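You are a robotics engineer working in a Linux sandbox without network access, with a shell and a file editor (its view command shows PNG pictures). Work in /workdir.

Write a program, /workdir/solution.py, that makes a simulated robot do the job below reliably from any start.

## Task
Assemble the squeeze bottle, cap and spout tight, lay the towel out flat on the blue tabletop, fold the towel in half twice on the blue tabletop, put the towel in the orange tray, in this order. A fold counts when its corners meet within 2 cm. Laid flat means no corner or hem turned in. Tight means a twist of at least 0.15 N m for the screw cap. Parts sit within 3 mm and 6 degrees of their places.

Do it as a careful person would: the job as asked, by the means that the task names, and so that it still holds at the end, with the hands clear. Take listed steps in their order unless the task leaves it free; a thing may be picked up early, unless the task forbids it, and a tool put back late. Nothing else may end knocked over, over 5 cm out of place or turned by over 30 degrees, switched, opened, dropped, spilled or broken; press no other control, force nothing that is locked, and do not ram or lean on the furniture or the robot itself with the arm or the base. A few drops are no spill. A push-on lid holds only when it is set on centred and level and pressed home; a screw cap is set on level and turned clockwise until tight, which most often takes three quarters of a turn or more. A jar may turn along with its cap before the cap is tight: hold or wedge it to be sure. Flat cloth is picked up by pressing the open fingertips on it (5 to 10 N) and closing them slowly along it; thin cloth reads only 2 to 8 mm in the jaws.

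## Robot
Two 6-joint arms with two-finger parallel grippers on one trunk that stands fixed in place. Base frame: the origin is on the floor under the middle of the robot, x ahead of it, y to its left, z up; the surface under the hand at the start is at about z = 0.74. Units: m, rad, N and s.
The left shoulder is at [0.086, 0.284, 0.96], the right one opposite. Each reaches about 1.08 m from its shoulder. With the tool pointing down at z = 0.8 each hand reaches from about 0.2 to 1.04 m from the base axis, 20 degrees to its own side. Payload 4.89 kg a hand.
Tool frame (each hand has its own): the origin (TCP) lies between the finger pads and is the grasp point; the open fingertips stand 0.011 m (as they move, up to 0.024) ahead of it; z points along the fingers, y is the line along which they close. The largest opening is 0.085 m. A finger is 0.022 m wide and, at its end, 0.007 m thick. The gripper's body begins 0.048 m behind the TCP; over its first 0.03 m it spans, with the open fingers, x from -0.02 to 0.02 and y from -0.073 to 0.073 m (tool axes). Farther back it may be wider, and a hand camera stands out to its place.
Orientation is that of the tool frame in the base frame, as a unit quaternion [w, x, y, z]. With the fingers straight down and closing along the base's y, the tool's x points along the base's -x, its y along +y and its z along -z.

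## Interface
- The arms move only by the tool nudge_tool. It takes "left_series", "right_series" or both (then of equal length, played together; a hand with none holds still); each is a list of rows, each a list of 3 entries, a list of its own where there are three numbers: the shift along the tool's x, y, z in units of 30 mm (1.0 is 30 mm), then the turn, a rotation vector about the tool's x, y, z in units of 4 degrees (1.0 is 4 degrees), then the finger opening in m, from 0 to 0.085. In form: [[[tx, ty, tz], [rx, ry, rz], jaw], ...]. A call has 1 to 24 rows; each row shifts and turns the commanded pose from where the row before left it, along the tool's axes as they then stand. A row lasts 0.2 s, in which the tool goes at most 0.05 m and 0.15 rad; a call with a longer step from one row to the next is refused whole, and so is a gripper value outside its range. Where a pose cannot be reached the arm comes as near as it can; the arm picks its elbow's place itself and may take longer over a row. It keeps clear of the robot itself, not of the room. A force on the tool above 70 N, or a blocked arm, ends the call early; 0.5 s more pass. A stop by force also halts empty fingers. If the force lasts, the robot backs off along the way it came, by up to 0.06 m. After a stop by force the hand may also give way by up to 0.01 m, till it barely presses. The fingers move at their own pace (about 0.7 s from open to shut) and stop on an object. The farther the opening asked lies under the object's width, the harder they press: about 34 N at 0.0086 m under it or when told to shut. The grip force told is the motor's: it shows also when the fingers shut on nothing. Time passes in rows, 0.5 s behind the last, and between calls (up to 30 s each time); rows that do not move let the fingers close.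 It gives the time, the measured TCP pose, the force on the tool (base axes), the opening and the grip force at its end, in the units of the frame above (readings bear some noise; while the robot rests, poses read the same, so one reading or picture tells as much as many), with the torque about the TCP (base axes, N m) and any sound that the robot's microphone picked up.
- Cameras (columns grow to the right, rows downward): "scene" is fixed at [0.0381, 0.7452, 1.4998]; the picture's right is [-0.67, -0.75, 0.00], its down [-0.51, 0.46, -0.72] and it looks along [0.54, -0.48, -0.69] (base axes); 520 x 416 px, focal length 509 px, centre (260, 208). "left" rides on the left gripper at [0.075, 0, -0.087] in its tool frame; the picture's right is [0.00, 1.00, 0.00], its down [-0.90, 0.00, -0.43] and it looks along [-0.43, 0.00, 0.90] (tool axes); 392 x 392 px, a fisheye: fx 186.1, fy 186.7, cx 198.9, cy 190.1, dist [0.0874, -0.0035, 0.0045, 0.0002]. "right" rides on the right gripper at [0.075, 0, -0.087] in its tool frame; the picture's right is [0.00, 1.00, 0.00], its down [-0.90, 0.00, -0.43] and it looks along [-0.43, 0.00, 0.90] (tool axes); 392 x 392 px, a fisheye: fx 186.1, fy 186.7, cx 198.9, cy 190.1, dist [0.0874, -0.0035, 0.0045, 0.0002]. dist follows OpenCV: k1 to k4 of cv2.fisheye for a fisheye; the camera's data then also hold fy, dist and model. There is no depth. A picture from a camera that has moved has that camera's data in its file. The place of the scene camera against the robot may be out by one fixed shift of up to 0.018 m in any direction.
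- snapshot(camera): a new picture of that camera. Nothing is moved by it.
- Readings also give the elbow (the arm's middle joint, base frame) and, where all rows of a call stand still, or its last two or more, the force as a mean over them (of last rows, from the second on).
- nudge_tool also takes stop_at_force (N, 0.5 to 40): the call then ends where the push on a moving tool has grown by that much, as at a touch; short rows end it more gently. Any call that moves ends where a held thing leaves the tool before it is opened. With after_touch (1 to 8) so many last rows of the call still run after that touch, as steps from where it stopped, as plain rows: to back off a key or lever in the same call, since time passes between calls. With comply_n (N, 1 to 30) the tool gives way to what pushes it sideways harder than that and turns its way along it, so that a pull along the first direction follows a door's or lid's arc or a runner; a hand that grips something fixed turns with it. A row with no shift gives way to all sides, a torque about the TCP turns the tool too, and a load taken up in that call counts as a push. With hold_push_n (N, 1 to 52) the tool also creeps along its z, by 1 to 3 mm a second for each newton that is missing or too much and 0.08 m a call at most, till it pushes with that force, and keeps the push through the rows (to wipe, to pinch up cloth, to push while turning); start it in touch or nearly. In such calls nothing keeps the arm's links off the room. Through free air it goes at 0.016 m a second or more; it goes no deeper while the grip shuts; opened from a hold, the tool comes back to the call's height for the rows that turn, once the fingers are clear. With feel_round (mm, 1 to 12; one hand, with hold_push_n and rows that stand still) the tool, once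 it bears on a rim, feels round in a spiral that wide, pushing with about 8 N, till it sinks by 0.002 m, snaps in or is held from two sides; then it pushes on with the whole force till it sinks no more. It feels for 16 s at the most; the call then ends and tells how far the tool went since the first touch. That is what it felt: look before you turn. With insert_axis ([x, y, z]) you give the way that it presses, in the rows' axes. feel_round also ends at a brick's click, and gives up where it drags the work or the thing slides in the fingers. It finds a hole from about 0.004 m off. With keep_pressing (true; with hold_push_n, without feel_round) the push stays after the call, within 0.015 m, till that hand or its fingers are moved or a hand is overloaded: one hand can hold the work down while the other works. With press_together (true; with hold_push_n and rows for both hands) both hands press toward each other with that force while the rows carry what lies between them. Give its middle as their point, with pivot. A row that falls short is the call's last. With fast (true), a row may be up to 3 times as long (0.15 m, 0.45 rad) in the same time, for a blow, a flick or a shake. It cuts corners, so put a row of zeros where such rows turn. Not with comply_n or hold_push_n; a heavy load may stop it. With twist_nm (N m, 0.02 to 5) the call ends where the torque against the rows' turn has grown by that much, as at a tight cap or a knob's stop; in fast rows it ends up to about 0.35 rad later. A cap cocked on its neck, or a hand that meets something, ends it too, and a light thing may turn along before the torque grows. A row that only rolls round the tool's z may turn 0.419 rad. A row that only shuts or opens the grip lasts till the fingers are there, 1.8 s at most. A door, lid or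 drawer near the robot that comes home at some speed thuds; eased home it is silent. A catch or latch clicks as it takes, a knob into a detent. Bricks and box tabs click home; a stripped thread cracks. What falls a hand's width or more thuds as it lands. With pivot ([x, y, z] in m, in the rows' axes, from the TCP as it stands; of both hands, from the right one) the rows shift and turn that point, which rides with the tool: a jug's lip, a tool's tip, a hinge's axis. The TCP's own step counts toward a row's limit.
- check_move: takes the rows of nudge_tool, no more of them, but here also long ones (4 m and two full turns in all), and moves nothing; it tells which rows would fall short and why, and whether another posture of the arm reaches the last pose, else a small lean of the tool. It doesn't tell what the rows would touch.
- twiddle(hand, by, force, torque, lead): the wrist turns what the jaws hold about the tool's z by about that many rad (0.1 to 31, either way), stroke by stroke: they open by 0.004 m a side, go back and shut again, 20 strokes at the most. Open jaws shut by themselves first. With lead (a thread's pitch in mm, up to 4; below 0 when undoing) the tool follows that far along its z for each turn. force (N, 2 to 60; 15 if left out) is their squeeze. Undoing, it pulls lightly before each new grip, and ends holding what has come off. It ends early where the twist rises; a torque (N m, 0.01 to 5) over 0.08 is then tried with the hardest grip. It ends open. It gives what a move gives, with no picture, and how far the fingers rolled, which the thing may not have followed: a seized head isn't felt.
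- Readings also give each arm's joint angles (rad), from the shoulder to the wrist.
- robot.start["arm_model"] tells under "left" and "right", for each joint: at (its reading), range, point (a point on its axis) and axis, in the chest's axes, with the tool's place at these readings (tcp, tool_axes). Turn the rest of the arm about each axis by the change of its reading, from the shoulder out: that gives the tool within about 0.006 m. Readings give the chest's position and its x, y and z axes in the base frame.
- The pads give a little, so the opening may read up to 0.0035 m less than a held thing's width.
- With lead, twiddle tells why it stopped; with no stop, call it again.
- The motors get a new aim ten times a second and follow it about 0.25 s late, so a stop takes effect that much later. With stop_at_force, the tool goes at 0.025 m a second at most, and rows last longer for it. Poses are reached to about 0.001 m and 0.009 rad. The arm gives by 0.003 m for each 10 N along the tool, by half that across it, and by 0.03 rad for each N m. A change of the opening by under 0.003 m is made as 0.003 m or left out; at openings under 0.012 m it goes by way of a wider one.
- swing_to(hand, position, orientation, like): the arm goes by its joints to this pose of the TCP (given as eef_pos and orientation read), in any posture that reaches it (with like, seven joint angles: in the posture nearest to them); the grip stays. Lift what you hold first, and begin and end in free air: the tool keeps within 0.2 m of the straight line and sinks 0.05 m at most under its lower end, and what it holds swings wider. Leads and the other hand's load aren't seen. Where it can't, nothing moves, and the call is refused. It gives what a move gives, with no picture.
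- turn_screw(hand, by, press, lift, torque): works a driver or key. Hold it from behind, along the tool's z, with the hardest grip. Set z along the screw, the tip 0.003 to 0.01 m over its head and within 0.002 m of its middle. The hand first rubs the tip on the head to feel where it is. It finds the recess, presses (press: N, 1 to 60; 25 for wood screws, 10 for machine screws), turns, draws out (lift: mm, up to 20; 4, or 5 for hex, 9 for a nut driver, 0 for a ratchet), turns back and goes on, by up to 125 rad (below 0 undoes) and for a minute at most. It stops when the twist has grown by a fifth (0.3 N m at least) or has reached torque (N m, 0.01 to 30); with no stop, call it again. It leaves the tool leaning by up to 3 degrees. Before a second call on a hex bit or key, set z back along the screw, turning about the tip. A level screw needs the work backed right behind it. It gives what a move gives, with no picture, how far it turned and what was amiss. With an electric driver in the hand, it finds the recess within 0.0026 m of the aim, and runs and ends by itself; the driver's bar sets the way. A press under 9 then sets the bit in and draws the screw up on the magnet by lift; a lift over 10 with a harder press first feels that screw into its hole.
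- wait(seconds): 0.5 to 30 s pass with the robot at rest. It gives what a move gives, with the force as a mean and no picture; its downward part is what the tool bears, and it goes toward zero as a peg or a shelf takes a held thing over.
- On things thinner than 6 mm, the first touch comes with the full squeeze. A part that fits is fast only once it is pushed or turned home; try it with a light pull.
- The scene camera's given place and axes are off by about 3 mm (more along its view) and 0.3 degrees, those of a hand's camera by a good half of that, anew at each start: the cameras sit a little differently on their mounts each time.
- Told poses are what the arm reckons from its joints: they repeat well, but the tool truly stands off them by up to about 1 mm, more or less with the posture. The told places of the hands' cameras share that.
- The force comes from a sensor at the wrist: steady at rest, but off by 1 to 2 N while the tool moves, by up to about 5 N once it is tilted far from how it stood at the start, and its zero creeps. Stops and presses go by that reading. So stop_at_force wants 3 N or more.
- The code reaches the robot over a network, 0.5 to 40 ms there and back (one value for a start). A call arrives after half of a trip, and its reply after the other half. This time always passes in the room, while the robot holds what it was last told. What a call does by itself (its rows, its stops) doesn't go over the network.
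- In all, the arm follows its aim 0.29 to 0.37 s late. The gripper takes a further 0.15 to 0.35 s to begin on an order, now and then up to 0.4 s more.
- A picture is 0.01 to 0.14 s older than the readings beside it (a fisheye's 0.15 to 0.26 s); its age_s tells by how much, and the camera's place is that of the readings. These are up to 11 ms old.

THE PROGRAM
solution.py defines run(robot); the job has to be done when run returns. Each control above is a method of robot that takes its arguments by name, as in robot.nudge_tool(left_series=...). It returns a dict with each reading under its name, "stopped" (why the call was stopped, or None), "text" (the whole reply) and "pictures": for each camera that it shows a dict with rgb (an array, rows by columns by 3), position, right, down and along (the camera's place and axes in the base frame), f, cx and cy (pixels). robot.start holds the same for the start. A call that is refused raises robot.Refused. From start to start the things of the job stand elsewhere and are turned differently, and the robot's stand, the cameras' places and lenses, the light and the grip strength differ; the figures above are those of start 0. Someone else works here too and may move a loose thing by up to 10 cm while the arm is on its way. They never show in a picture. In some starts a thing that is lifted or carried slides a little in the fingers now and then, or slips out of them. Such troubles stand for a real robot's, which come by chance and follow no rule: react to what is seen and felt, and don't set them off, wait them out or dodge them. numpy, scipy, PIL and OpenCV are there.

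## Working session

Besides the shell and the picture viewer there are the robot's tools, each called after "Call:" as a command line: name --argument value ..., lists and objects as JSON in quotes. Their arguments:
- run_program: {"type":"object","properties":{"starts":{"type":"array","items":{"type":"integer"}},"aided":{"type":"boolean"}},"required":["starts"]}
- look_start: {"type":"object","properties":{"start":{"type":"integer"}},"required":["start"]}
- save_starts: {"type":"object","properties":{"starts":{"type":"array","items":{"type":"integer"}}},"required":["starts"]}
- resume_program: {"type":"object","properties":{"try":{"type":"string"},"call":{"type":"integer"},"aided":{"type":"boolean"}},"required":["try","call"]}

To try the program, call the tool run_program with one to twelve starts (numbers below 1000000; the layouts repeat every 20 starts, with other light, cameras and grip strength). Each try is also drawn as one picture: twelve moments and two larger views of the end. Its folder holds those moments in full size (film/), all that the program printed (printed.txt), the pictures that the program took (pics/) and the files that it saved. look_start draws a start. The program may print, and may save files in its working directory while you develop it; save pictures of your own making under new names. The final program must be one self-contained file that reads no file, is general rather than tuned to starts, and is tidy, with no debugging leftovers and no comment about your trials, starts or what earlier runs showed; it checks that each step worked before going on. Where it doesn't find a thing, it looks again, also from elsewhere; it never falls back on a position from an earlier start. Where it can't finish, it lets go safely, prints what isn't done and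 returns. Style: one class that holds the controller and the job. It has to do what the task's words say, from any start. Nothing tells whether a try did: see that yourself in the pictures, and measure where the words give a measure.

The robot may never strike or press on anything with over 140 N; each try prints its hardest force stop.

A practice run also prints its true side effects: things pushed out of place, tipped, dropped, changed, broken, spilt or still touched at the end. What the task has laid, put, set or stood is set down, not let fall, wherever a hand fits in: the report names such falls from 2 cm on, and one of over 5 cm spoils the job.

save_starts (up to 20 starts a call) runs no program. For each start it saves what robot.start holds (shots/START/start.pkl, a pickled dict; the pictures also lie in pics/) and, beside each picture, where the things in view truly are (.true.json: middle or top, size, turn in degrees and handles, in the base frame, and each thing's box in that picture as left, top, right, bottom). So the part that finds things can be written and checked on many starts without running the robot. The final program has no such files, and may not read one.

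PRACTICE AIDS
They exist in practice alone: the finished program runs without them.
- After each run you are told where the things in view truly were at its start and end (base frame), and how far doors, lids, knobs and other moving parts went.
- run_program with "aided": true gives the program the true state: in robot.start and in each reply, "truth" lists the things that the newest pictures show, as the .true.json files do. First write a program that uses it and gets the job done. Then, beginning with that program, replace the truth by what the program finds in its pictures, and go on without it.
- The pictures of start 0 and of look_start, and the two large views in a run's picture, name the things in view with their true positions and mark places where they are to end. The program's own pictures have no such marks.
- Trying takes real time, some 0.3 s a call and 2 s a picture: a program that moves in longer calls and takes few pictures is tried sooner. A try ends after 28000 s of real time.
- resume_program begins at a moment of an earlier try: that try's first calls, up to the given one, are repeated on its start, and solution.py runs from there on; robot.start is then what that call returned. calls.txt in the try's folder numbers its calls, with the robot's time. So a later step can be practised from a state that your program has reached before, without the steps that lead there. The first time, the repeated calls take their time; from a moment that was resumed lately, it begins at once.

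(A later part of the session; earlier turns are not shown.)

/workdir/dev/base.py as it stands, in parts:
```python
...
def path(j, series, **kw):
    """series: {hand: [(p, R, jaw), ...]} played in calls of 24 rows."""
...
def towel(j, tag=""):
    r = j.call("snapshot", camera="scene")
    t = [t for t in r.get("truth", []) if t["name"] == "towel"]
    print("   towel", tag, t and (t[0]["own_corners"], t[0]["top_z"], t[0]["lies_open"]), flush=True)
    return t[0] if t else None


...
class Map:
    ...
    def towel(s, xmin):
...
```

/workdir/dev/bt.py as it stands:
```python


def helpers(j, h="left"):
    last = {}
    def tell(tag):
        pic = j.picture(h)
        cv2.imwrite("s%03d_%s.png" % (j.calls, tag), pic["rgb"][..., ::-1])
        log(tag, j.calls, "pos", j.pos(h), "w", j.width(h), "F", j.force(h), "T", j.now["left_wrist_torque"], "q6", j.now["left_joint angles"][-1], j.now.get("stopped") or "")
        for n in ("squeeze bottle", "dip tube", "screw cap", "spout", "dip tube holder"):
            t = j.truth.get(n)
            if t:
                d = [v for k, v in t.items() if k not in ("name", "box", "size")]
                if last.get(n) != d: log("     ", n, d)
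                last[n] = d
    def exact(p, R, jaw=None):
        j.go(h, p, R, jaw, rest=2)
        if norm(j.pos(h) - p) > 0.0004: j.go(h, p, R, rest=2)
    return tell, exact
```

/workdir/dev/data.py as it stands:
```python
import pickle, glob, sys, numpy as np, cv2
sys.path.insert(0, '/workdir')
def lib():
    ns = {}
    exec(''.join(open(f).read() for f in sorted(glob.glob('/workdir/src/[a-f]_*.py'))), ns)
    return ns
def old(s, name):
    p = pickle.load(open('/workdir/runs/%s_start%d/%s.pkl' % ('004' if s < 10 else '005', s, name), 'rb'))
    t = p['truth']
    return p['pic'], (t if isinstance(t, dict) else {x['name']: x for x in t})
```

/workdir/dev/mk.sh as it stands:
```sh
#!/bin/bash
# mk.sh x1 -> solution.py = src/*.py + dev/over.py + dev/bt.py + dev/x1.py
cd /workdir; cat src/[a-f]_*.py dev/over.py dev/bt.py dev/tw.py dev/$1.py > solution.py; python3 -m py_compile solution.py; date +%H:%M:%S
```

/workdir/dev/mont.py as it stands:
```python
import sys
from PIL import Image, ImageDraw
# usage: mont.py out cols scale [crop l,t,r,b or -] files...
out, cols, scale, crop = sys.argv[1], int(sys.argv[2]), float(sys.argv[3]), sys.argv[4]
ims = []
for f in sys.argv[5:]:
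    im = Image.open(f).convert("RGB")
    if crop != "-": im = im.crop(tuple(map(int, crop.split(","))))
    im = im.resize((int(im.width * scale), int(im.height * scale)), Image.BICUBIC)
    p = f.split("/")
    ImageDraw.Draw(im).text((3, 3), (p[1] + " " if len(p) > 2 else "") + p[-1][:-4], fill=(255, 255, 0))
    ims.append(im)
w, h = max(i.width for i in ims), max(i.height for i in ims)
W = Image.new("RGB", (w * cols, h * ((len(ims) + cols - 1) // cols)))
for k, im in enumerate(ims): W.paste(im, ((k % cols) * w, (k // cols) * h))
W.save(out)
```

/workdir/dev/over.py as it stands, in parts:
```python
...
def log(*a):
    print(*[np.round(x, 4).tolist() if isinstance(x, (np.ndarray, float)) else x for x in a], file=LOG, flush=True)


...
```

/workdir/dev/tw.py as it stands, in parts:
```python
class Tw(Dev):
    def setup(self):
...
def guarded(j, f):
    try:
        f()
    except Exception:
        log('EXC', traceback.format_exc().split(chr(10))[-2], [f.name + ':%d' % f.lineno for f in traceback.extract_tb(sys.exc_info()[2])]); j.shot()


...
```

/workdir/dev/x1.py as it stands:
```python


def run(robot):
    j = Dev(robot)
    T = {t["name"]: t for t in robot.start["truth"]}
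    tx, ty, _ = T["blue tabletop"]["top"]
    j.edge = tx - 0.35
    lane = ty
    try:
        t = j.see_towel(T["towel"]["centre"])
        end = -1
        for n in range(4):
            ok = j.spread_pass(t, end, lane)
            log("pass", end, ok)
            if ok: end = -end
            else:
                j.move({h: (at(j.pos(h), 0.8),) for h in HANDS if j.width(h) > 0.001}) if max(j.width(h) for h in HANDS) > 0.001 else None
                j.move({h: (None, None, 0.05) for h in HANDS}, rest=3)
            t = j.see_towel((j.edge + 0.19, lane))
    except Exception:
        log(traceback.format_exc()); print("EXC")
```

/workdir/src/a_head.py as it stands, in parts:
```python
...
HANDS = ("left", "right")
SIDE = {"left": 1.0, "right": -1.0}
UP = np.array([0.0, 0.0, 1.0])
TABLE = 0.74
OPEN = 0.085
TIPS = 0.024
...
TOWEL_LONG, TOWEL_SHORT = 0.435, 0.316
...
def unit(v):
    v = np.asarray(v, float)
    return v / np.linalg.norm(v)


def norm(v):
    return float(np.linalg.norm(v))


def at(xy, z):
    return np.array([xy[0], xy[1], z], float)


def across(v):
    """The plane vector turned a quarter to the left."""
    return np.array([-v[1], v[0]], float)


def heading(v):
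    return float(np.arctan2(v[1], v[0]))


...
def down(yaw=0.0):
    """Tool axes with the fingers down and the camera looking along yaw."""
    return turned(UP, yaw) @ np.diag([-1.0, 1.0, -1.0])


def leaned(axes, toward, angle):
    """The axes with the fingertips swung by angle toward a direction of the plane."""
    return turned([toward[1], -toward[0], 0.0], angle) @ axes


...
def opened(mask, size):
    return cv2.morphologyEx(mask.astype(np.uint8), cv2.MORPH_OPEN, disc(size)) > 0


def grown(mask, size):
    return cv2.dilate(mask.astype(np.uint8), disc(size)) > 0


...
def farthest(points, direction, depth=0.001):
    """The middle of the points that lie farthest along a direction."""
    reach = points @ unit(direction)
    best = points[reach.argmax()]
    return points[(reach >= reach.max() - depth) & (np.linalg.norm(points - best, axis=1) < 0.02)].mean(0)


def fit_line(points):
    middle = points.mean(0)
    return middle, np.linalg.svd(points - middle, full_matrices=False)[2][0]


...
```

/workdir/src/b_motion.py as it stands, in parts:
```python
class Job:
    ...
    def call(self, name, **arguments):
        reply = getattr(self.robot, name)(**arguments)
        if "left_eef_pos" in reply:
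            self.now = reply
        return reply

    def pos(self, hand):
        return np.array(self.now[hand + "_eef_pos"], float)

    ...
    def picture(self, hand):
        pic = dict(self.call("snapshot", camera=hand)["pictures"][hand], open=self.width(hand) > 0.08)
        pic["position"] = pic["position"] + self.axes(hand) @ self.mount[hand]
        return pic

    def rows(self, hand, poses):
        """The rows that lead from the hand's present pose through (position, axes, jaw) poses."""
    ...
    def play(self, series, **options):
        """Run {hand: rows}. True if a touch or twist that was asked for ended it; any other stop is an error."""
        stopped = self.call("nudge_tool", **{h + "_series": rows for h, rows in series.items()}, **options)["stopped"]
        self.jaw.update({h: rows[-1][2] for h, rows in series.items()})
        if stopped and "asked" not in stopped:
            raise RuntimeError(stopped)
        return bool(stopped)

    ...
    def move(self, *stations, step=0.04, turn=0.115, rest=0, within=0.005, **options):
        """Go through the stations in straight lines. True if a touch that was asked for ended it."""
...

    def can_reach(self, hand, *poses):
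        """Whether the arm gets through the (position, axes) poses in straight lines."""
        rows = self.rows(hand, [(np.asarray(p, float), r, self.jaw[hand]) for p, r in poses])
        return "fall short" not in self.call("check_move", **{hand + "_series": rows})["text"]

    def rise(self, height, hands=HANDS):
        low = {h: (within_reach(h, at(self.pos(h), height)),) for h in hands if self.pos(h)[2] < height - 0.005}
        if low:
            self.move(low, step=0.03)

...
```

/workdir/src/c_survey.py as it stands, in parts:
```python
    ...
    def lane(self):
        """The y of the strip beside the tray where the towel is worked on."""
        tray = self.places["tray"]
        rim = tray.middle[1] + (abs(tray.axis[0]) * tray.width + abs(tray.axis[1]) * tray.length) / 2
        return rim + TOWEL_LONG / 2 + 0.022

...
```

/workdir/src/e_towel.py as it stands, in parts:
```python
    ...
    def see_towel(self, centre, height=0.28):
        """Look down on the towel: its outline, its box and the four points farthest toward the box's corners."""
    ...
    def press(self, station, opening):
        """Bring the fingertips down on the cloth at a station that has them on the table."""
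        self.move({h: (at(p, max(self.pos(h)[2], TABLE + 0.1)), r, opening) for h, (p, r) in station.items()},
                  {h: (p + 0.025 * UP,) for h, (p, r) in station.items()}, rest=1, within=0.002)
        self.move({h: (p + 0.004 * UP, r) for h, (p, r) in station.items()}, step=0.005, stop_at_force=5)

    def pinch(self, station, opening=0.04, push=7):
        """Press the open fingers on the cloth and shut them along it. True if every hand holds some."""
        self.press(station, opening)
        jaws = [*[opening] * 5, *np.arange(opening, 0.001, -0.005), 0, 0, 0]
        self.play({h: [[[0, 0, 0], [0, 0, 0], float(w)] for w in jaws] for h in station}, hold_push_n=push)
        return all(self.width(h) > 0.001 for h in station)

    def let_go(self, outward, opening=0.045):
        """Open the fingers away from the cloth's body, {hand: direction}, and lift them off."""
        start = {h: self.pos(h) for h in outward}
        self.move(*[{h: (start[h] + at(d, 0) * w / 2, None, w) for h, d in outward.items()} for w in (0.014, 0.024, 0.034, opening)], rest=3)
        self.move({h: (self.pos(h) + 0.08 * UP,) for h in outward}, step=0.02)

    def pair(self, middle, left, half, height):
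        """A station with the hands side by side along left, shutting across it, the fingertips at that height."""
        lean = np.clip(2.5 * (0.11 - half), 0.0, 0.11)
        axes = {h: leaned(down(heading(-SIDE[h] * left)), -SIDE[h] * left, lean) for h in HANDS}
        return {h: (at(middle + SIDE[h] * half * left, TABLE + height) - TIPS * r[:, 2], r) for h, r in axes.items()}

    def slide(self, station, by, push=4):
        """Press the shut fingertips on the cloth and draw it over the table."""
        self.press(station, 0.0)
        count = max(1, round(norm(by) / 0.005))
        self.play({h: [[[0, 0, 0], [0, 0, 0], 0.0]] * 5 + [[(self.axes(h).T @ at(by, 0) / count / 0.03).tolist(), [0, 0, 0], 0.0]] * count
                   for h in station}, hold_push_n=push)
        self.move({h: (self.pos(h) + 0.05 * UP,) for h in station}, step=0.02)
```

View /tmp/m.png

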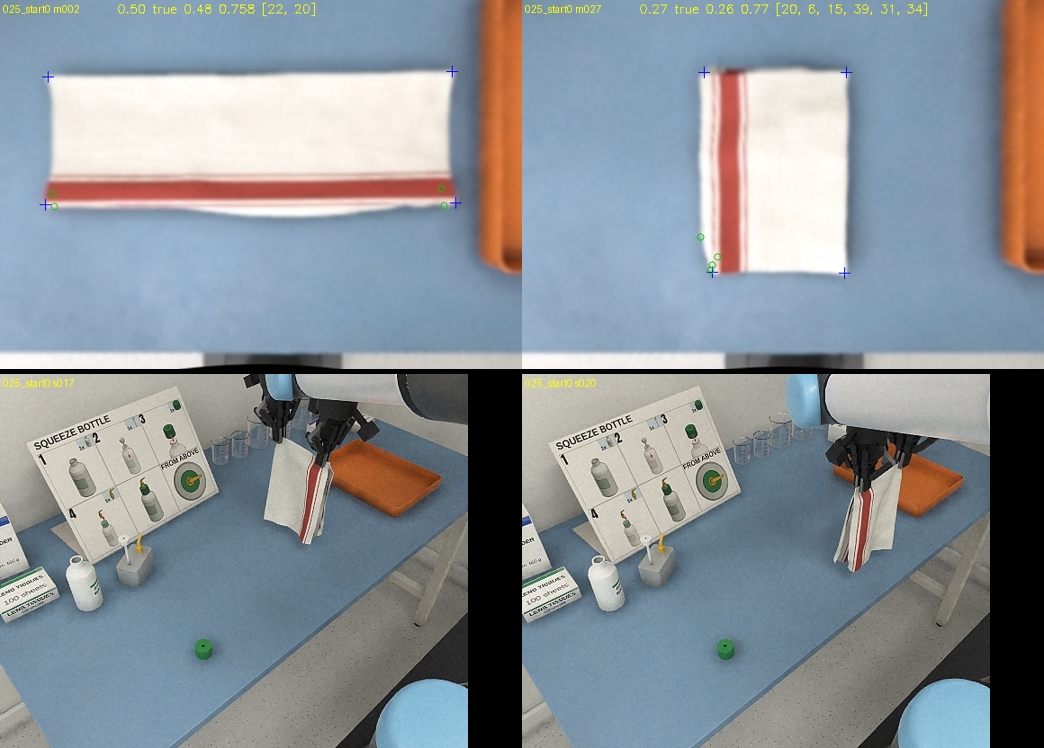

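```bash
cd /workdir
python3 - <<'E'
import sys,pickle; sys.path.insert(0,'dev')
from data import *
L=lib()
p=pickle.load(open('runs/022_start0/p016.pkl','rb')); pic=p['pic']
v=L['plan_view'](pic,(0.54,0.05),0.3,0.001)
np.set_printoptions(precision=2,linewidth=220,suppress=True)
col=300
x=v.xy[:,col,0]
for name,sel in (('near',(x>0.375)&(x<0.45)),('far',(x>0.63)&(x<0.705))):
    print(name,[(round(a*1000),round(float(b),2)) for a,b in zip(x[sel][::2],v.warm[sel,col][::2])])
print(p['truth']['towel']['own_corners'])
E
```

```text
near [(450, 0.36), (448, 0.36), (446, 0.37), (444, 0.37), (442, 0.37), (440, 0.37), (438, 0.39), (436, 0.44), (434, 0.51), (432, 0.49), (430, 0.46), (428, 0.53), (426, 0.73), (424, 1.01), (422, 1.17), (420, 1.21), (418, 1.23), (416, 1.22), (414, 1.22), (412, 1.22), (410, 1.19), (408, 1.08), (406, 0.82), (404, 0.59), (402, 0.49), (400, 0.48), (398, 0.48), (396, 0.44), (394, 0.4), (392, 0.38), (390, 0.36), (388, 0.34), (386, 0.29), (384, 0.19), (382, 0.09), (380, 0.04), (378, 0.02), (376, 0.03)]
far [(704, -0.01), (702, 0.06), (700, 0.16), (698, 0.26), (696, 0.33), (694, 0.37), (692, 0.39), (690, 0.42), (688, 0.46), (686, 0.47), (684, 0.47), (682, 0.5), (680, 0.59), (678, 0.78), (676, 1.01), (674, 1.17), (672, 1.21), (670, 1.23), (668, 1.24), (666, 1.22), (664, 1.24), (663, 1.2), (661, 1.03), (659, 0.75), (657, 0.56), (655, 0.49), (653, 0.49), (651, 0.5), (649, 0.46), (647, 0.42), (645, 0.39), (643, 0.38), (641, 0.37), (639, 0.38), (637, 0.38), (635, 0.38), (633, 0.38), (631, 0.38)]
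[[0.382, -0.169, 0.741], [0.698, -0.165, 0.741], [0.698, 0.269, 0.741], [0.383, 0.267, 0.741]]
```

```bash
cd /workdir && python3 - <<'E'
s=open('src/e_towel.py').read()
a=s.index("    def pair(self"); b=s.index("    def slide")
s=s[:a]+'''    def pair(self, middle, left, half, height):
        """A station with the hands far apart along left, shutting across it, the fingertips at that height."""
        return {h: (at(middle + SIDE[h] * half * left, TABLE + TIPS + height), down(heading(left))) for h in HANDS}

    def close_pair(self, middle, left, half, height):
        """The same for hands close together: the cameras stand outward and the wrists lean apart."""
        axes = {h: leaned(down(heading(-SIDE[h] * left)), -SIDE[h] * left, 0.11) for h in HANDS}
        return {h: (at(middle + SIDE[h] * half * left, TABLE + height) - TIPS * r[:, 2], r) for h, r in axes.items()}

    def between(self, right, left):
        """A station with the fingertips on the table at two spots."""
        return self.pair((left + right) / 2, unit(left - right), norm(left - right) / 2, 0.0)

'''+s[b:]
a=s.index("    def slide")
s=s[:a]+'''    def slide(self, station, ways, push=4):
        """Press the shut fingertips on the cloth and draw it over the table, each hand its way."""
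        self.press(station, 0.0)
        self.play({h: [[[0, 0, 0], [0, 0, 0], 0.0]] * 4 for h in station}, hold_push_n=push)
        count = int(np.clip(max(map(norm, ways.values())) / 0.006, 1, 24))
        self.play({h: [[(self.axes(h).T @ at(ways[h], 0) / count / 0.03).tolist(), [0, 0, 0], 0.0]] * count for h in station}, hold_push_n=push)
        self.move({h: (self.pos(h) + 0.05 * UP,) for h in station}, step=0.02)

    def lay(self, station, start, end, length, step=0.014):
        """Lay down cloth that hangs by that length: its lower end is set down and dragged, and the rest follows.

        station(middle, height) places the hands; they go from start to end.
        """
        way, spare = unit(end - start), norm(end - start) - length
        self.move(station(start, length + 0.03), step=0.025, rest=4)
        self.move(station(start + 0.01 * way, length + 0.01), station(start + 0.06 * way, length - 0.02),
                  station(start + (0.06 + spare) * way, length - 0.04), station(end - 0.015 * way, 0.02), station(end, 0.006), step=step)

    # ---- laying the towel out ----

    def stripe_ends(self, towel):
        """The right and left end of the longest piece of red stripe that shows."""
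        view = towel.view
        count, labels = cv2.connectedComponents(opened(view.red & towel.mask, 9).astype(np.uint8))
        pieces = []
        for label in range(1, count):
            points = view.xy[labels == label]
            middle, along = fit_line(points)
            along = along * np.sign(along[1])
            reach = (points - middle) @ along
            ends = [points[s * reach > (s * reach).max() - 0.024].mean(0) for s in (-1, 1)]
            pieces.append((norm(ends[1] - ends[0]) + 0.03 * middle[0], ends))
        return max(pieces, key=lambda piece: piece[0])[1]

    def hang_out(self, towel, deeper=0.0, opening=0.04):
        """Hang the towel by a hem, pull that taut and drag the towel toward the robot till the hem droops over the edge."""
        right, left = self.stripe_ends(towel)
        if norm(left - right) < 0.33:
            band = towel.view.xy[opened(towel.view.red & towel.mask, 11) & ~grown(~towel.view.red, 7)]
            right, left = farthest(band, (-1, -0.8), 0.01), farthest(band, (-0.6, 1), 0.01)
            station = {h: (at(p, TABLE + TIPS), down(np.pi / 2)) for h, p in (("right", right), ("left", left))}
        else:
            inward = across(unit(left - right))
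            inward *= deeper * np.sign(inward @ (towel.middle - left))
            station = self.between(right + inward, left + inward)
        if not self.pinch(station, opening):
            return False
        length = TOWEL_SHORT - 0.032 - deeper - opening / 2
        start, end = np.array([self.edge + 0.31, self.lane()]), np.array([self.edge - 0.055, self.lane()])
        half = norm(self.pos("left") - self.pos("right")) / 2
        self.move({h: (self.pos(h) + 0.05 * UP,) for h in HANDS}, self.pair(start - [0.06, 0], LEFT, half - 0.005, length + 0.04), step=0.03, rest=1)
        self.move(self.pair(start - [0.06, 0], LEFT, TOWEL_LONG / 2 + 0.01, length + 0.04), step=0.003, stop_at_force=3)
        half = norm(self.pos("left") - self.pos("right")) / 2 - 0.002
        self.lay(lambda middle, height: self.pair(middle, LEFT, half, height), start, end, length, step=0.02)
        self.let_go({h: (-1, 0) for h in HANDS})
        return True

    def draw_in(self, towel):
        """Slide the towel by its far corners to its place, which unrolls what trails."""
        c = towel.corners
        along = unit(c[1, 1] - c[1, -1])
        station = self.between(*[c[1, s] + 0.025 * across(along) - s * 0.016 * along for s in (-1, 1)])
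        half = norm(station["left"][0] - station["right"][0]) / 2 + 0.002
        goal = self.pair(np.array([self.edge + TOWEL_SHORT + 0.01, self.lane()]), LEFT, half, 0.0)
        self.slide(station, {h: (goal[h][0] - station[h][0])[:2] for h in HANDS})

    # ---- folding ----

    def fold_lengthwise(self, towel):
        """Lift the towel along its middle so that the halves hang together, and lay them down."""
        c = towel.corners
        right, left = ((c[-1, s] + c[1, s]) / 2 for s in (-1, 1))
        middle, along, half = (left + right) / 2, unit(left - right), norm(left - right) / 2 - 0.012
        if not self.pinch(self.pair(middle, along, half, 0.0)):
            return False
        length = TOWEL_SHORT / 2 - 0.018
        self.move(self.pair(middle, along, half, length + 0.03), step=0.015)
        self.lay(lambda p, height: self.pair(p, LEFT, half + 0.001, height),
                 np.array([self.edge + 0.02, self.lane()]), np.array([self.edge + 0.22, self.lane()]), length)
        self.let_go({h: (1, 0) for h in HANDS})
        return True

    def fold_across(self, towel):
        """Lift the strip across its middle, turn it a quarter in the air and lay it down."""
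        middle = np.mean(list(towel.corners.values()), axis=0)
        half, length, home = towel.depth / 2 - 0.014, TOWEL_LONG / 2 - 0.018, np.array([self.edge + 0.04, self.lane()])
        for sense in (1, -1):
            angle = max(0.02, np.arctan2(sense * towel.far[1], abs(towel.far[0])))
            angle = np.pi / 2 - sense * (np.pi / 2 - angle)
            lines = [np.array([np.cos(a), np.sin(a)]) for a in np.linspace(angle, np.pi / 2, 7)]
            approach = [self.close_pair(middle, LEFT, 0.2, 0.15), self.close_pair(middle, lines[0], 0.1, 0.12)]
            grip = self.close_pair(middle, lines[0], half, 0.0)
            turn = [self.close_pair(p, line, half, length + 0.04) for p, line in zip(np.linspace(middle, home, 7), lines)]
            if self.can_reach(*approach, grip, *turn):
                break
        self.move(*approach)
        if not self.pinch(grip):
            return False
        self.move(*turn, step=0.015, turn=0.08)
        self.lay(lambda p, height: self.close_pair(p, LEFT, half, height), home, home + [0.28, 0], length)
        self.let_go({h: (1, 0) for h in HANDS})
        return True
'''
open('src/e_towel.py','w').write(s)
s=open('src/a_head.py').read()
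s=s.replace("UP = np.array([0.0, 0.0, 1.0])\n","UP = np.array([0.0, 0.0, 1.0])\nLEFT = np.array([0.0, 1.0])\n")
open('src/a_head.py','w').write(s)
s=open('src/b_motion.py').read()
a=s.index("    def can_reach"); b=s.index("    def rise")
s=s[:a]+'''    def can_reach(self, *stations):
        """Whether the arms get through the stations in straight lines."""
        series = {h + "_series": self.rows(h, [(*s[h][:2], self.jaw[h]) for s in stations]) for h in stations[0]}
        return "fall short" not in self.call("check_move", **series)["text"]

'''+s[b:]
open('src/b_motion.py','w').write(s)
E
cat > dev/y6.py <<'E'


def run(robot):
    import os
    start = int(os.getcwd().split("start")[-1])
    j = Tw(robot); j.setup()
    deeper, opening = {0: (0, .04), 2: (0.012, .04), 8: (0.0, .06), 12: (0.012, .06), 1: (0.012, .04), 11: (0.0, .04)}[start]
    log("variant", deeper, opening)
    def f():
        home = np.array([j.edge + .18, j.lane()])
        t = j.see_towel(np.array(j.truth["towel"]["centre"][:2]))
        for k in range(2):
            ok = j.hang_out(t, deeper, opening if k else 0.045)
            if not ok: j.let_go({h: (0, 0) for h in HANDS})
            t = j.see_towel(home)
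            if ok:
                j.draw_in(t)
                t = j.see_towel(home)
        j.fold_lengthwise(t)
        t = j.see_towel(home)
        j.fold_across(t)
        t = j.see_towel(home)
    guarded(j, f)
E
dev/mk.sh y6
```

```text
06:33:03
```

Call:
run_program --starts '[0,2,8,12,1,11]' --aided true

```text
start 0: the program ran to its end; ended at 213 s after 78 calls; force stops 0; side effects: none; picture: runs/026_start0/film.png
truly, at the start (base frame, m): squeeze bottle middle [0.739, 0.541, 0.804], turned -37.0 degrees; dip tube middle [0.734, 0.434, 0.806], turned -59.0 degrees; screw cap middle [0.469, 0.439, 0.752], turned -122.0 degrees; spout middle [0.759, 0.385, 0.806], turned -59.0 degrees; towel middle [0.65, 0.091, 0.76], its own corners [[0.599, 0.023, 0.741], [0.655, -0.021, 0.743], [0.639, 0.209, 0.741], [0.576, 0.231, 0.741]], 28% lying open; blue tabletop top [0.72, 0.05, 0.74], turned 90.0 degrees; tray top [0.61, -0.315, 0.744], turned -90.0 degrees; dip tube holder middle [0.747, 0.413, 0.765], turned -59.0 degrees
truly, at the end (base frame, m): squeeze bottle middle [0.739, 0.541, 0.804], turned -37.0 degrees; dip tube middle [0.734, 0.434, 0.806], turned -59.0 degrees; screw cap middle [0.469, 0.439, 0.752], turned -122.0 degrees; spout middle [0.759, 0.385, 0.806], turned -59.0 degrees; towel middle [0.58, 0.057, 0.747], its own corners [[0.465, 0.077, 0.741], [0.51, -0.053, 0.741], [0.484, -0.041, 0.741], [0.443, 0.104, 0.741]], 31% lying open; blue tabletop top [0.72, 0.05, 0.74], turned 90.0 degrees; tray top [0.61, -0.315, 0.744], turned -90.0 degrees; orange tray middle [0.61, -0.315, 0.757], turned -90.0 degrees; squeeze bottle leaflet middle [0.947, 0.279, 0.873], turned -86.0 degrees

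start 2: the program ran to its end; ended at 48 s after 17 calls; force stops 0; side effects: wu cloth on the floor; picture: runs/026_start2/film.png
truly, at the start (base frame, m): squeeze bottle middle [0.644, 0.335, 0.804], turned -56.0 degrees; dip tube middle [0.761, 0.293, 0.806], turned -125.0 degrees; screw cap middle [0.47, 0.34, 0.752], turned -121.0 degrees; spout middle [0.727, 0.251, 0.806], turned -125.0 degrees; towel middle [0.616, 0.037, 0.759], its own corners [[0.534, 0.012, 0.741], [0.553, -0.058, 0.752], [0.684, 0.139, 0.741], [0.577, 0.173, 0.741]], 29% lying open; blue tabletop top [0.72, 0.0, 0.74], turned 90.0 degrees; tray top [0.61, -0.365, 0.744], turned -90.0 degrees; dip tube holder middle [0.747, 0.273, 0.765], turned -125.0 degrees; orange tray middle [0.61, -0.365, 0.757], turned -90.0 degrees
truly, at the end (base frame, m): squeeze bottle middle [0.644, 0.335, 0.804], turned -56.0 degrees; dip tube middle [0.761, 0.293, 0.806], turned -125.0 degrees; screw cap middle [0.47, 0.34, 0.752], turned -121.0 degrees; spout middle [0.727, 0.251, 0.806], turned -125.0 degrees; towel middle [0.324, -0.003, 0.011], its own corners [[0.362, -0.229, 0.001], [0.268, -0.151, 0.001], [0.299, 0.256, 0.001], [0.293, 0.068, 0.001]], 32% lying open; blue tabletop top [0.72, 0.0, 0.74], turned 90.0 degrees; tray top [0.61, -0.365, 0.744], turned -90.0 degrees; dip tube holder middle [0.747, 0.273, 0.765], turned -125.0 degrees; squeeze bottle leaflet middle [0.941, 0.162, 0.873], turned -89.0 degrees; orange tray middle [0.61, -0.365, 0.757], turned -90.0 degrees

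start 8: the program ran to its end; ended at 220 s after 73 calls; force stops 0; side effects: none; picture: runs/026_start8/film.png
truly, at the start (base frame, m): squeeze bottle middle [0.769, 0.507, 0.804], turned -169.0 degrees; dip tube middle [0.853, 0.354, 0.806], turned -82.0 degrees; screw cap middle [0.878, 0.471, 0.752], turned 98.0 degrees; spout middle [0.856, 0.299, 0.806], turned -82.0 degrees; towel middle [0.715, 0.13, 0.758], its own corners [[0.654, 0.076, 0.741], [0.708, 0.01, 0.742], [0.744, 0.239, 0.741], [0.645, 0.209, 0.741]], 27% lying open; blue tabletop top [0.77, 0.05, 0.74], turned 90.0 degrees; tray top [0.66, -0.315, 0.744], turned -90.0 degrees; orange tray middle [0.66, -0.315, 0.757], turned -90.0 degrees
truly, at the end (base frame, m): squeeze bottle middle [0.769, 0.507, 0.804], turned -169.0 degrees; dip tube middle [0.853, 0.354, 0.806], turned -82.0 degrees; screw cap middle [0.878, 0.471, 0.752], turned 98.0 degrees; spout middle [0.856, 0.299, 0.806], turned -82.0 degrees; towel middle [0.632, 0.071, 0.746], its own corners [[0.523, 0.101, 0.741], [0.543, -0.026, 0.741], [0.533, -0.025, 0.743], [0.519, 0.126, 0.741]], 31% lying open; blue tabletop top [0.77, 0.05, 0.74], turned 90.0 degrees; tray top [0.66, -0.315, 0.744], turned -90.0 degrees; squeeze bottle leaflet middle [1.008, 0.218, 0.873], turned -91.0 degrees; dip tube holder middle [0.856, 0.33, 0.765], turned -82.0 degrees; orange tray middle [0.66, -0.315, 0.757], turned -90.0 degrees

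start 12: the program ran to its end; ended at 47 s after 17 calls; force stops 0; side effects: wu cloth on the floor; picture: runs/026_start12/film.png
truly, at the start (base frame, m): squeeze bottle middle [0.69, 0.318, 0.804], turned -126.0 degrees; dip tube middle [0.871, 0.258, 0.806], turned -72.0 degrees; screw cap middle [0.824, 0.367, 0.752], turned -108.0 degrees; spout middle [0.884, 0.205, 0.806], turned -72.0 degrees; towel middle [0.685, 0.089, 0.757], its own corners [[0.644, 0.021, 0.741], [0.694, -0.031, 0.743], [0.704, 0.226, 0.741], [0.571, 0.205, 0.741]], 30% lying open; blue tabletop top [0.82, 0.0, 0.74], turned 90.0 degrees; tray top [0.71, -0.365, 0.744], turned -90.0 degrees; orange tray middle [0.71, -0.365, 0.757], turned -90.0 degrees
truly, at the end (base frame, m): squeeze bottle middle [0.69, 0.318, 0.804], turned -126.0 degrees; dip tube middle [0.871, 0.258, 0.806], turned -72.0 degrees; screw cap middle [0.824, 0.367, 0.752], turned -108.0 degrees; spout middle [0.884, 0.205, 0.806], turned -72.0 degrees; towel middle [0.442, -0.019, 0.009], its own corners [[0.55, -0.134, 0.004], [0.443, -0.212, 0.008], [0.484, 0.185, 0.021], [0.551, 0.172, 0.001]], 39% lying open; blue tabletop top [0.82, 0.0, 0.74], turned 90.0 degrees; tray top [0.71, -0.365, 0.744], turned -90.0 degrees; dip tube holder middle [0.879, 0.235, 0.765], turned -72.0 degrees; squeeze bottle leaflet middle [1.06, 0.18, 0.873], turned -90.0 degrees; orange tray middle [0.71, -0.365, 0.757], turned -90.0 degrees

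start 1: the program ran to its end; ended at 37 s after 15 calls; force stops 0; side effects: wu cloth is still touched; picture: runs/026_start1/film.png
truly, at the start (base frame, m): squeeze bottle middle [0.709, 0.279, 0.804], turned -47.0 degrees; dip tube middle [0.813, 0.19, 0.806], turned -91.0 degrees; screw cap middle [0.541, 0.322, 0.752], turned -48.0 degrees; spout middle [0.808, 0.135, 0.806], turned -91.0 degrees; towel middle [0.66, -0.019, 0.758], its own corners [[0.591, -0.079, 0.741], [0.664, -0.137, 0.741], [0.642, 0.078, 0.741], [0.619, 0.098, 0.741]], 26% lying open; blue tabletop top [0.77, -0.05, 0.74], turned 90.0 degrees; tray top [0.66, -0.415, 0.744], turned -90.0 degrees; orange tray middle [0.66, -0.415, 0.757], turned -90.0 degrees; dip tube holder middle [0.813, 0.166, 0.765], turned -91.0 degrees
truly, at the end (base frame, m): squeeze bottle middle [0.709, 0.279, 0.804], turned -47.0 degrees; dip tube middle [0.813, 0.19, 0.806], turned -91.0 degrees; screw cap middle [0.541, 0.322, 0.752], turned -48.0 degrees; spout middle [0.808, 0.135, 0.806], turned -91.0 degrees; towel middle [0.484, -0.022, 0.755], its own corners [[0.356, -0.095, 0.766], [0.595, -0.124, 0.741], [0.502, 0.046, 0.741], [0.418, 0.045, 0.744]], 37% lying open; blue tabletop top [0.77, -0.05, 0.74], turned 90.0 degrees; tray top [0.66, -0.415, 0.744], turned -90.0 degrees; orange tray middle [0.66, -0.415, 0.757], turned -90.0 degrees; dip tube holder middle [0.813, 0.166, 0.765], turned -91.0 degrees

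start 11: the program ran to its end; ended at 25 s after 9 calls; force stops 0; side effects: wu cloth is still touched; picture: runs/026_start11/film.png
truly, at the start (base frame, m): squeeze bottle middle [0.563, 0.45, 0.804], turned 16.0 degrees; dip tube middle [0.825, 0.409, 0.806], turned -76.0 degrees; screw cap middle [0.699, 0.416, 0.752], turned -53.0 degrees; spout middle [0.835, 0.355, 0.806], turned -76.0 degrees; towel middle [0.66, 0.14, 0.759], its own corners [[0.598, 0.081, 0.741], [0.662, 0.02, 0.753], [0.663, 0.249, 0.741], [0.582, 0.251, 0.741]], 23% lying open; blue tabletop top [0.77, 0.1, 0.74], turned 90.0 degrees; tray top [0.66, -0.265, 0.744], turned -90.0 degrees; dip tube holder middle [0.831, 0.385, 0.765], turned -76.0 degrees
truly, at the end (base frame, m): squeeze bottle middle [0.563, 0.45, 0.804], turned 16.0 degrees; dip tube middle [0.825, 0.409, 0.806], turned -76.0 degrees; screw cap middle [0.699, 0.416, 0.752], turned -53.0 degrees; spout middle [0.835, 0.355, 0.806], turned -76.0 degrees; towel middle [0.664, 0.115, 0.961], its own corners [[0.646, 0.052, 1.037], [0.655, -0.013, 0.794], [0.598, 0.201, 0.914], [0.611, 0.19, 1.038]], 13% lying open; blue tabletop top [0.77, 0.1, 0.74], turned 90.0 degrees; tray top [0.66, -0.265, 0.744], turned -90.0 degrees; dip tube holder middle [0.831, 0.385, 0.765], turned -76.0 degrees; orange tray middle [0.66, -0.265, 0.757], turned -90.0 degrees
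```

```bash
cd /workdir; for d in runs/026_*; do echo $d; grep -hv "^     " $d/log.txt | cut -c1-190 | sed -E 's/\[\[0.*//; s/\[0\.[0-9]+, -?0\.[0-9]+, 0\.[0-9]+\], //g'; done; python3 dev/mont.py /tmp/m.png 7 0.36 - runs/026_*/m0*.png
```

```text
runs/026_start0
variant 0 0.04
see 2 t 2.5 share 0.294 sides [0.253, 0.22, 0.106, 0.145] true 0.28 0.804 [71, 67]
  pinch 5 [('r', 0.0059), ('l', 0.0023)]
see 16 t 47.9 share 0.614 sides [0.419, 0.428, 0.197, 0.183] true 0.65 0.751 
see 26 t 70.4 share 1.022 sides [0.432, 0.434, 0.316, 0.315] true 1.0 0.745 
  pinch 29 [('l', 0.0023), ('r', 0.0023)]
see 39 t 110.0 share 0.601 sides [0.438, 0.431, 0.185, 0.181] true 0.64 0.746 
see 49 t 132.4 share 1.025 sides [0.433, 0.431, 0.316, 0.315] true 1.0 0.745 
  pinch 54 [('l', 0.0023), ('r', 0.0023)]
see 62 t 165.6 share 0.528 sides [0.438, 0.45, 0.157, 0.155] true 0.51 0.755 [8, 2]
  pinch 68 [('l', 0.0043), ('r', 0.0023)]
see 78 t 213.2 share 0.33 sides [0.218, 0.159, 0.221, 0.219] true 0.31 0.771 [29, 35]
runs/026_start1
variant 0.012 0.04
see 2 t 2.5 share 0.272 sides [0.222, 0.214, 0.112, 0.151] true 0.26 0.809 [93, 30]
  pinch 5 [('r', 0.0041), ('l', 0.0041)]
EXC RuntimeError: a pose is out of reach ['guarded:953', 'f:977', 'hang_out:772', 'lay:734', 'move:357']
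runs/026_start11
variant 0.0 0.04
see 2 t 3.5 share 0.236 sides [0.217, 0.242, 0.163, 0.081] true 0.23 0.806 [89, 81]
  pinch 5 [('r', 0.0036), ('l', 0.0041)]
EXC RuntimeError: a pose is out of reach ['guarded:953', 'f:977', 'hang_out:769', 'move:363']
runs/026_start12
variant 0.012 0.06
see 2 t 2.3 share 0.312 sides [0.286, 0.225, 0.144, 0.14] true 0.3 0.8 [72]
  pinch 5 [('r', 0.0051), ('l', 0.0027)]
EXC AttributeError: 'NoneType' object has no attribute 'corners' ['guarded:953', 'f:981', 'draw_in:778']
runs/026_start2
variant 0.012 0.04
see 2 t 2.3 share 0.301 sides [0.244, 0.191, 0.169, 0.148] true 0.29 0.804 [73]
  pinch 5 [('r', 0.0041), ('l', 0.0029)]
EXC AttributeError: 'NoneType' object has no attribute 'corners' ['guarded:953', 'f:981', 'draw_in:778']
runs/026_start8
variant 0.0 0.06
see 2 t 3.4 share 0.284 sides [0.263, 0.22, 0.106, 0.143] true 0.27 0.804 [85]
  pinch 6 [('r', 0.0047), ('l', 0.0025)]
see 17 t 50.8 share 0.614 sides [0.428, 0.431, 0.179, 0.197] true 0.66 0.746 
see 25 t 70.8 share 1.01 sides [0.429, 0.431, 0.313, 0.31] true 1.0 0.746 
  pinch 28 [('l', 0.0112), ('r', 0.0035)]
see 38 t 112.2 share 0.591 sides [0.438, 0.426, 0.182, 0.167] true 0.64 0.764 
see 46 t 132.0 share 1.023 sides [0.433, 0.433, 0.312, 0.312] true 1.0 0.764 
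  pinch 49 [('l', 0.0025), ('r', 0.0032)]
see 57 t 166.8 share 0.525 sides [0.433, 0.45, 0.157, 0.155] true 0.51 0.754 [9, 42]
  pinch 63 [('l', 0.0053), ('r', 0.0027)]
see 73 t 220.4 share 0.323 sides [0.221, 0.155, 0.22, 0.219] true 0.31 0.783 [10, 25]
```

View /tmp/m.png

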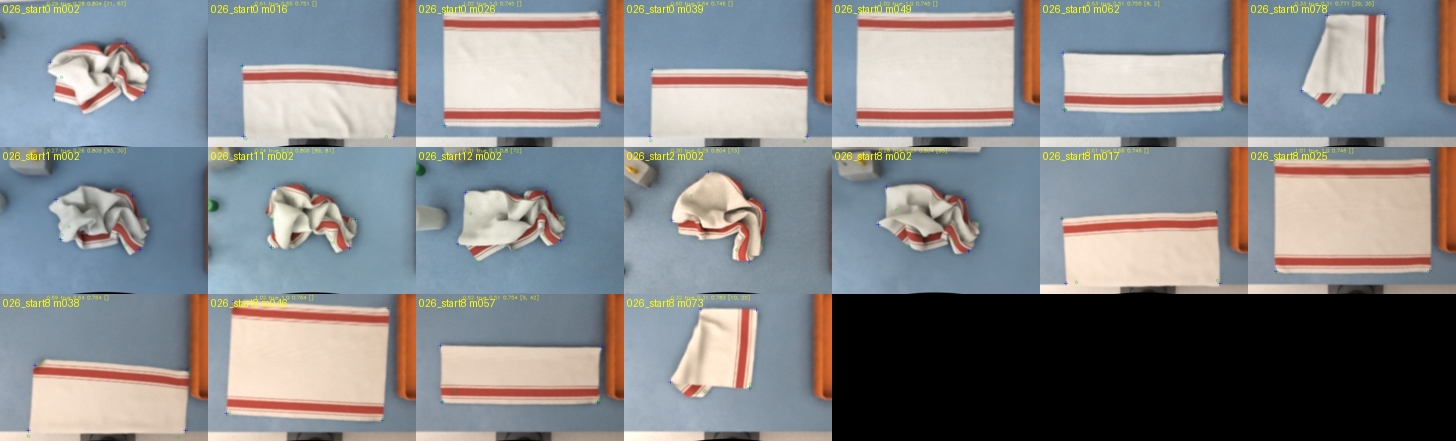

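```bash
cd /workdir
python3 - <<'E'
s=open('src/e_towel.py').read()
a=s.index("    def pair(self"); b=s.index("    def between")
s=s[:a]+'''    def pair(self, middle, left, half, height):
        """A station with the hands side by side along left, shutting across it, the fingertips at that height.

        The cameras stand outward, and hands that are close together lean apart.
        """
        lean = np.clip(2.3 * (0.12 - half), 0.0, 0.25)
        axes = {h: leaned(down(heading(-SIDE[h] * left)), -SIDE[h] * left, lean) for h in HANDS}
        return {h: (at(middle + SIDE[h] * half * left, TABLE + height) - TIPS * r[:, 2], r) for h, r in axes.items()}

'''+s[b:]
s=s.replace("close_pair","pair")
s=s.replace("""            station = {h: (at(p, TABLE + TIPS), down(np.pi / 2)) for h, p in (("right", right), ("left", left))}
""","""            station = self.between(right, left)
""")
s=s.replace("self.edge - 0.055, self.lane()","self.edge - 0.012, self.lane()")
s=s.replace("""        middle = np.mean(list(towel.corners.values()), axis=0)
        half, length, home = towel.depth / 2 - 0.014,""","""        middle = np.mean(list(towel.corners.values()), axis=0) + 0.005 * towel.far
        half, length, home = 0.059,""")
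open('src/e_towel.py','w').write(s)
E
cat > dev/y7.py <<'E'


class T2(Tw):
    def pinch(self, station, *a, **k):
        ok = super().pinch(station, *a, **k)
        self.move({h: (self.pos(h) + 0.05 * UP,) for h in HANDS}, step=0.012, rest=1)
        for h in HANDS:
            cv2.imwrite("k%03d%s.png" % (self.calls, h), self.picture(h)["rgb"][..., ::-1])
        return ok


def run(robot):
    j = T2(robot); j.setup()
    def f():
        home = np.array([j.edge + .18, j.lane()])
        t = j.see_towel(home)
        j.fold_across(t)
        t = j.see_towel(home)
    guarded(j, f)
E
dev/mk.sh y7
```

```text
06:43:24
```

Call:
resume_program --try "026_start0" --call 62 --aided true

```text
start 0: the program ran to its end; ended at 216 s after 21 calls; force stops 0; side effects: none; picture: runs/027_start0/film.png
truly, at the start (base frame, m): squeeze bottle middle [0.739, 0.541, 0.804], turned -37.0 degrees; dip tube middle [0.734, 0.434, 0.806], turned -59.0 degrees; screw cap middle [0.469, 0.439, 0.752], turned -122.0 degrees; spout middle [0.759, 0.385, 0.806], turned -59.0 degrees; towel middle [0.65, 0.091, 0.76], its own corners [[0.599, 0.023, 0.741], [0.655, -0.021, 0.743], [0.639, 0.209, 0.741], [0.576, 0.231, 0.741]], 28% lying open; blue tabletop top [0.72, 0.05, 0.74], turned 90.0 degrees; tray top [0.61, -0.315, 0.744], turned -90.0 degrees; dip tube holder middle [0.747, 0.413, 0.765], turned -59.0 degrees
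truly, at the end (base frame, m): squeeze bottle middle [0.739, 0.541, 0.804], turned -37.0 degrees; dip tube middle [0.734, 0.434, 0.806], turned -59.0 degrees; screw cap middle [0.469, 0.439, 0.752], turned -122.0 degrees; spout middle [0.759, 0.385, 0.806], turned -59.0 degrees; towel middle [0.586, 0.023, 0.744], its own corners [[0.478, -0.042, 0.741], [0.498, -0.05, 0.741], [0.479, -0.055, 0.744], [0.476, -0.051, 0.743]], 27% lying open; blue tabletop top [0.72, 0.05, 0.74], turned 90.0 degrees; tray top [0.61, -0.315, 0.744], turned -90.0 degrees; orange tray middle [0.61, -0.315, 0.757], turned -90.0 degrees; squeeze bottle leaflet middle [0.947, 0.279, 0.873], turned -86.0 degrees
```

```bash
cd /workdir; grep -hv "^     " runs/027_start0/log.txt | cut -c1-300; python3 dev/mont.py /tmp/m.png 2 0.9 - runs/027_start0/m0*.png runs/027_start0/k0*.png
```

```text
see 2 t 166.7 share 0.526 sides [0.437, 0.451, 0.157, 0.154] true 0.51 0.755 [8, 2]
  pinch 8 [('l', [0.584, 0.039, 0.767], 0.0031), ('r', [0.461, 0.037, 0.767], 0.0051)]
see 21 t 215.6 share 0.274 sides [0.158, 0.16, 0.225, 0.221] true 0.27 0.76 [22, 13, 20, 9, 22, 5]
```

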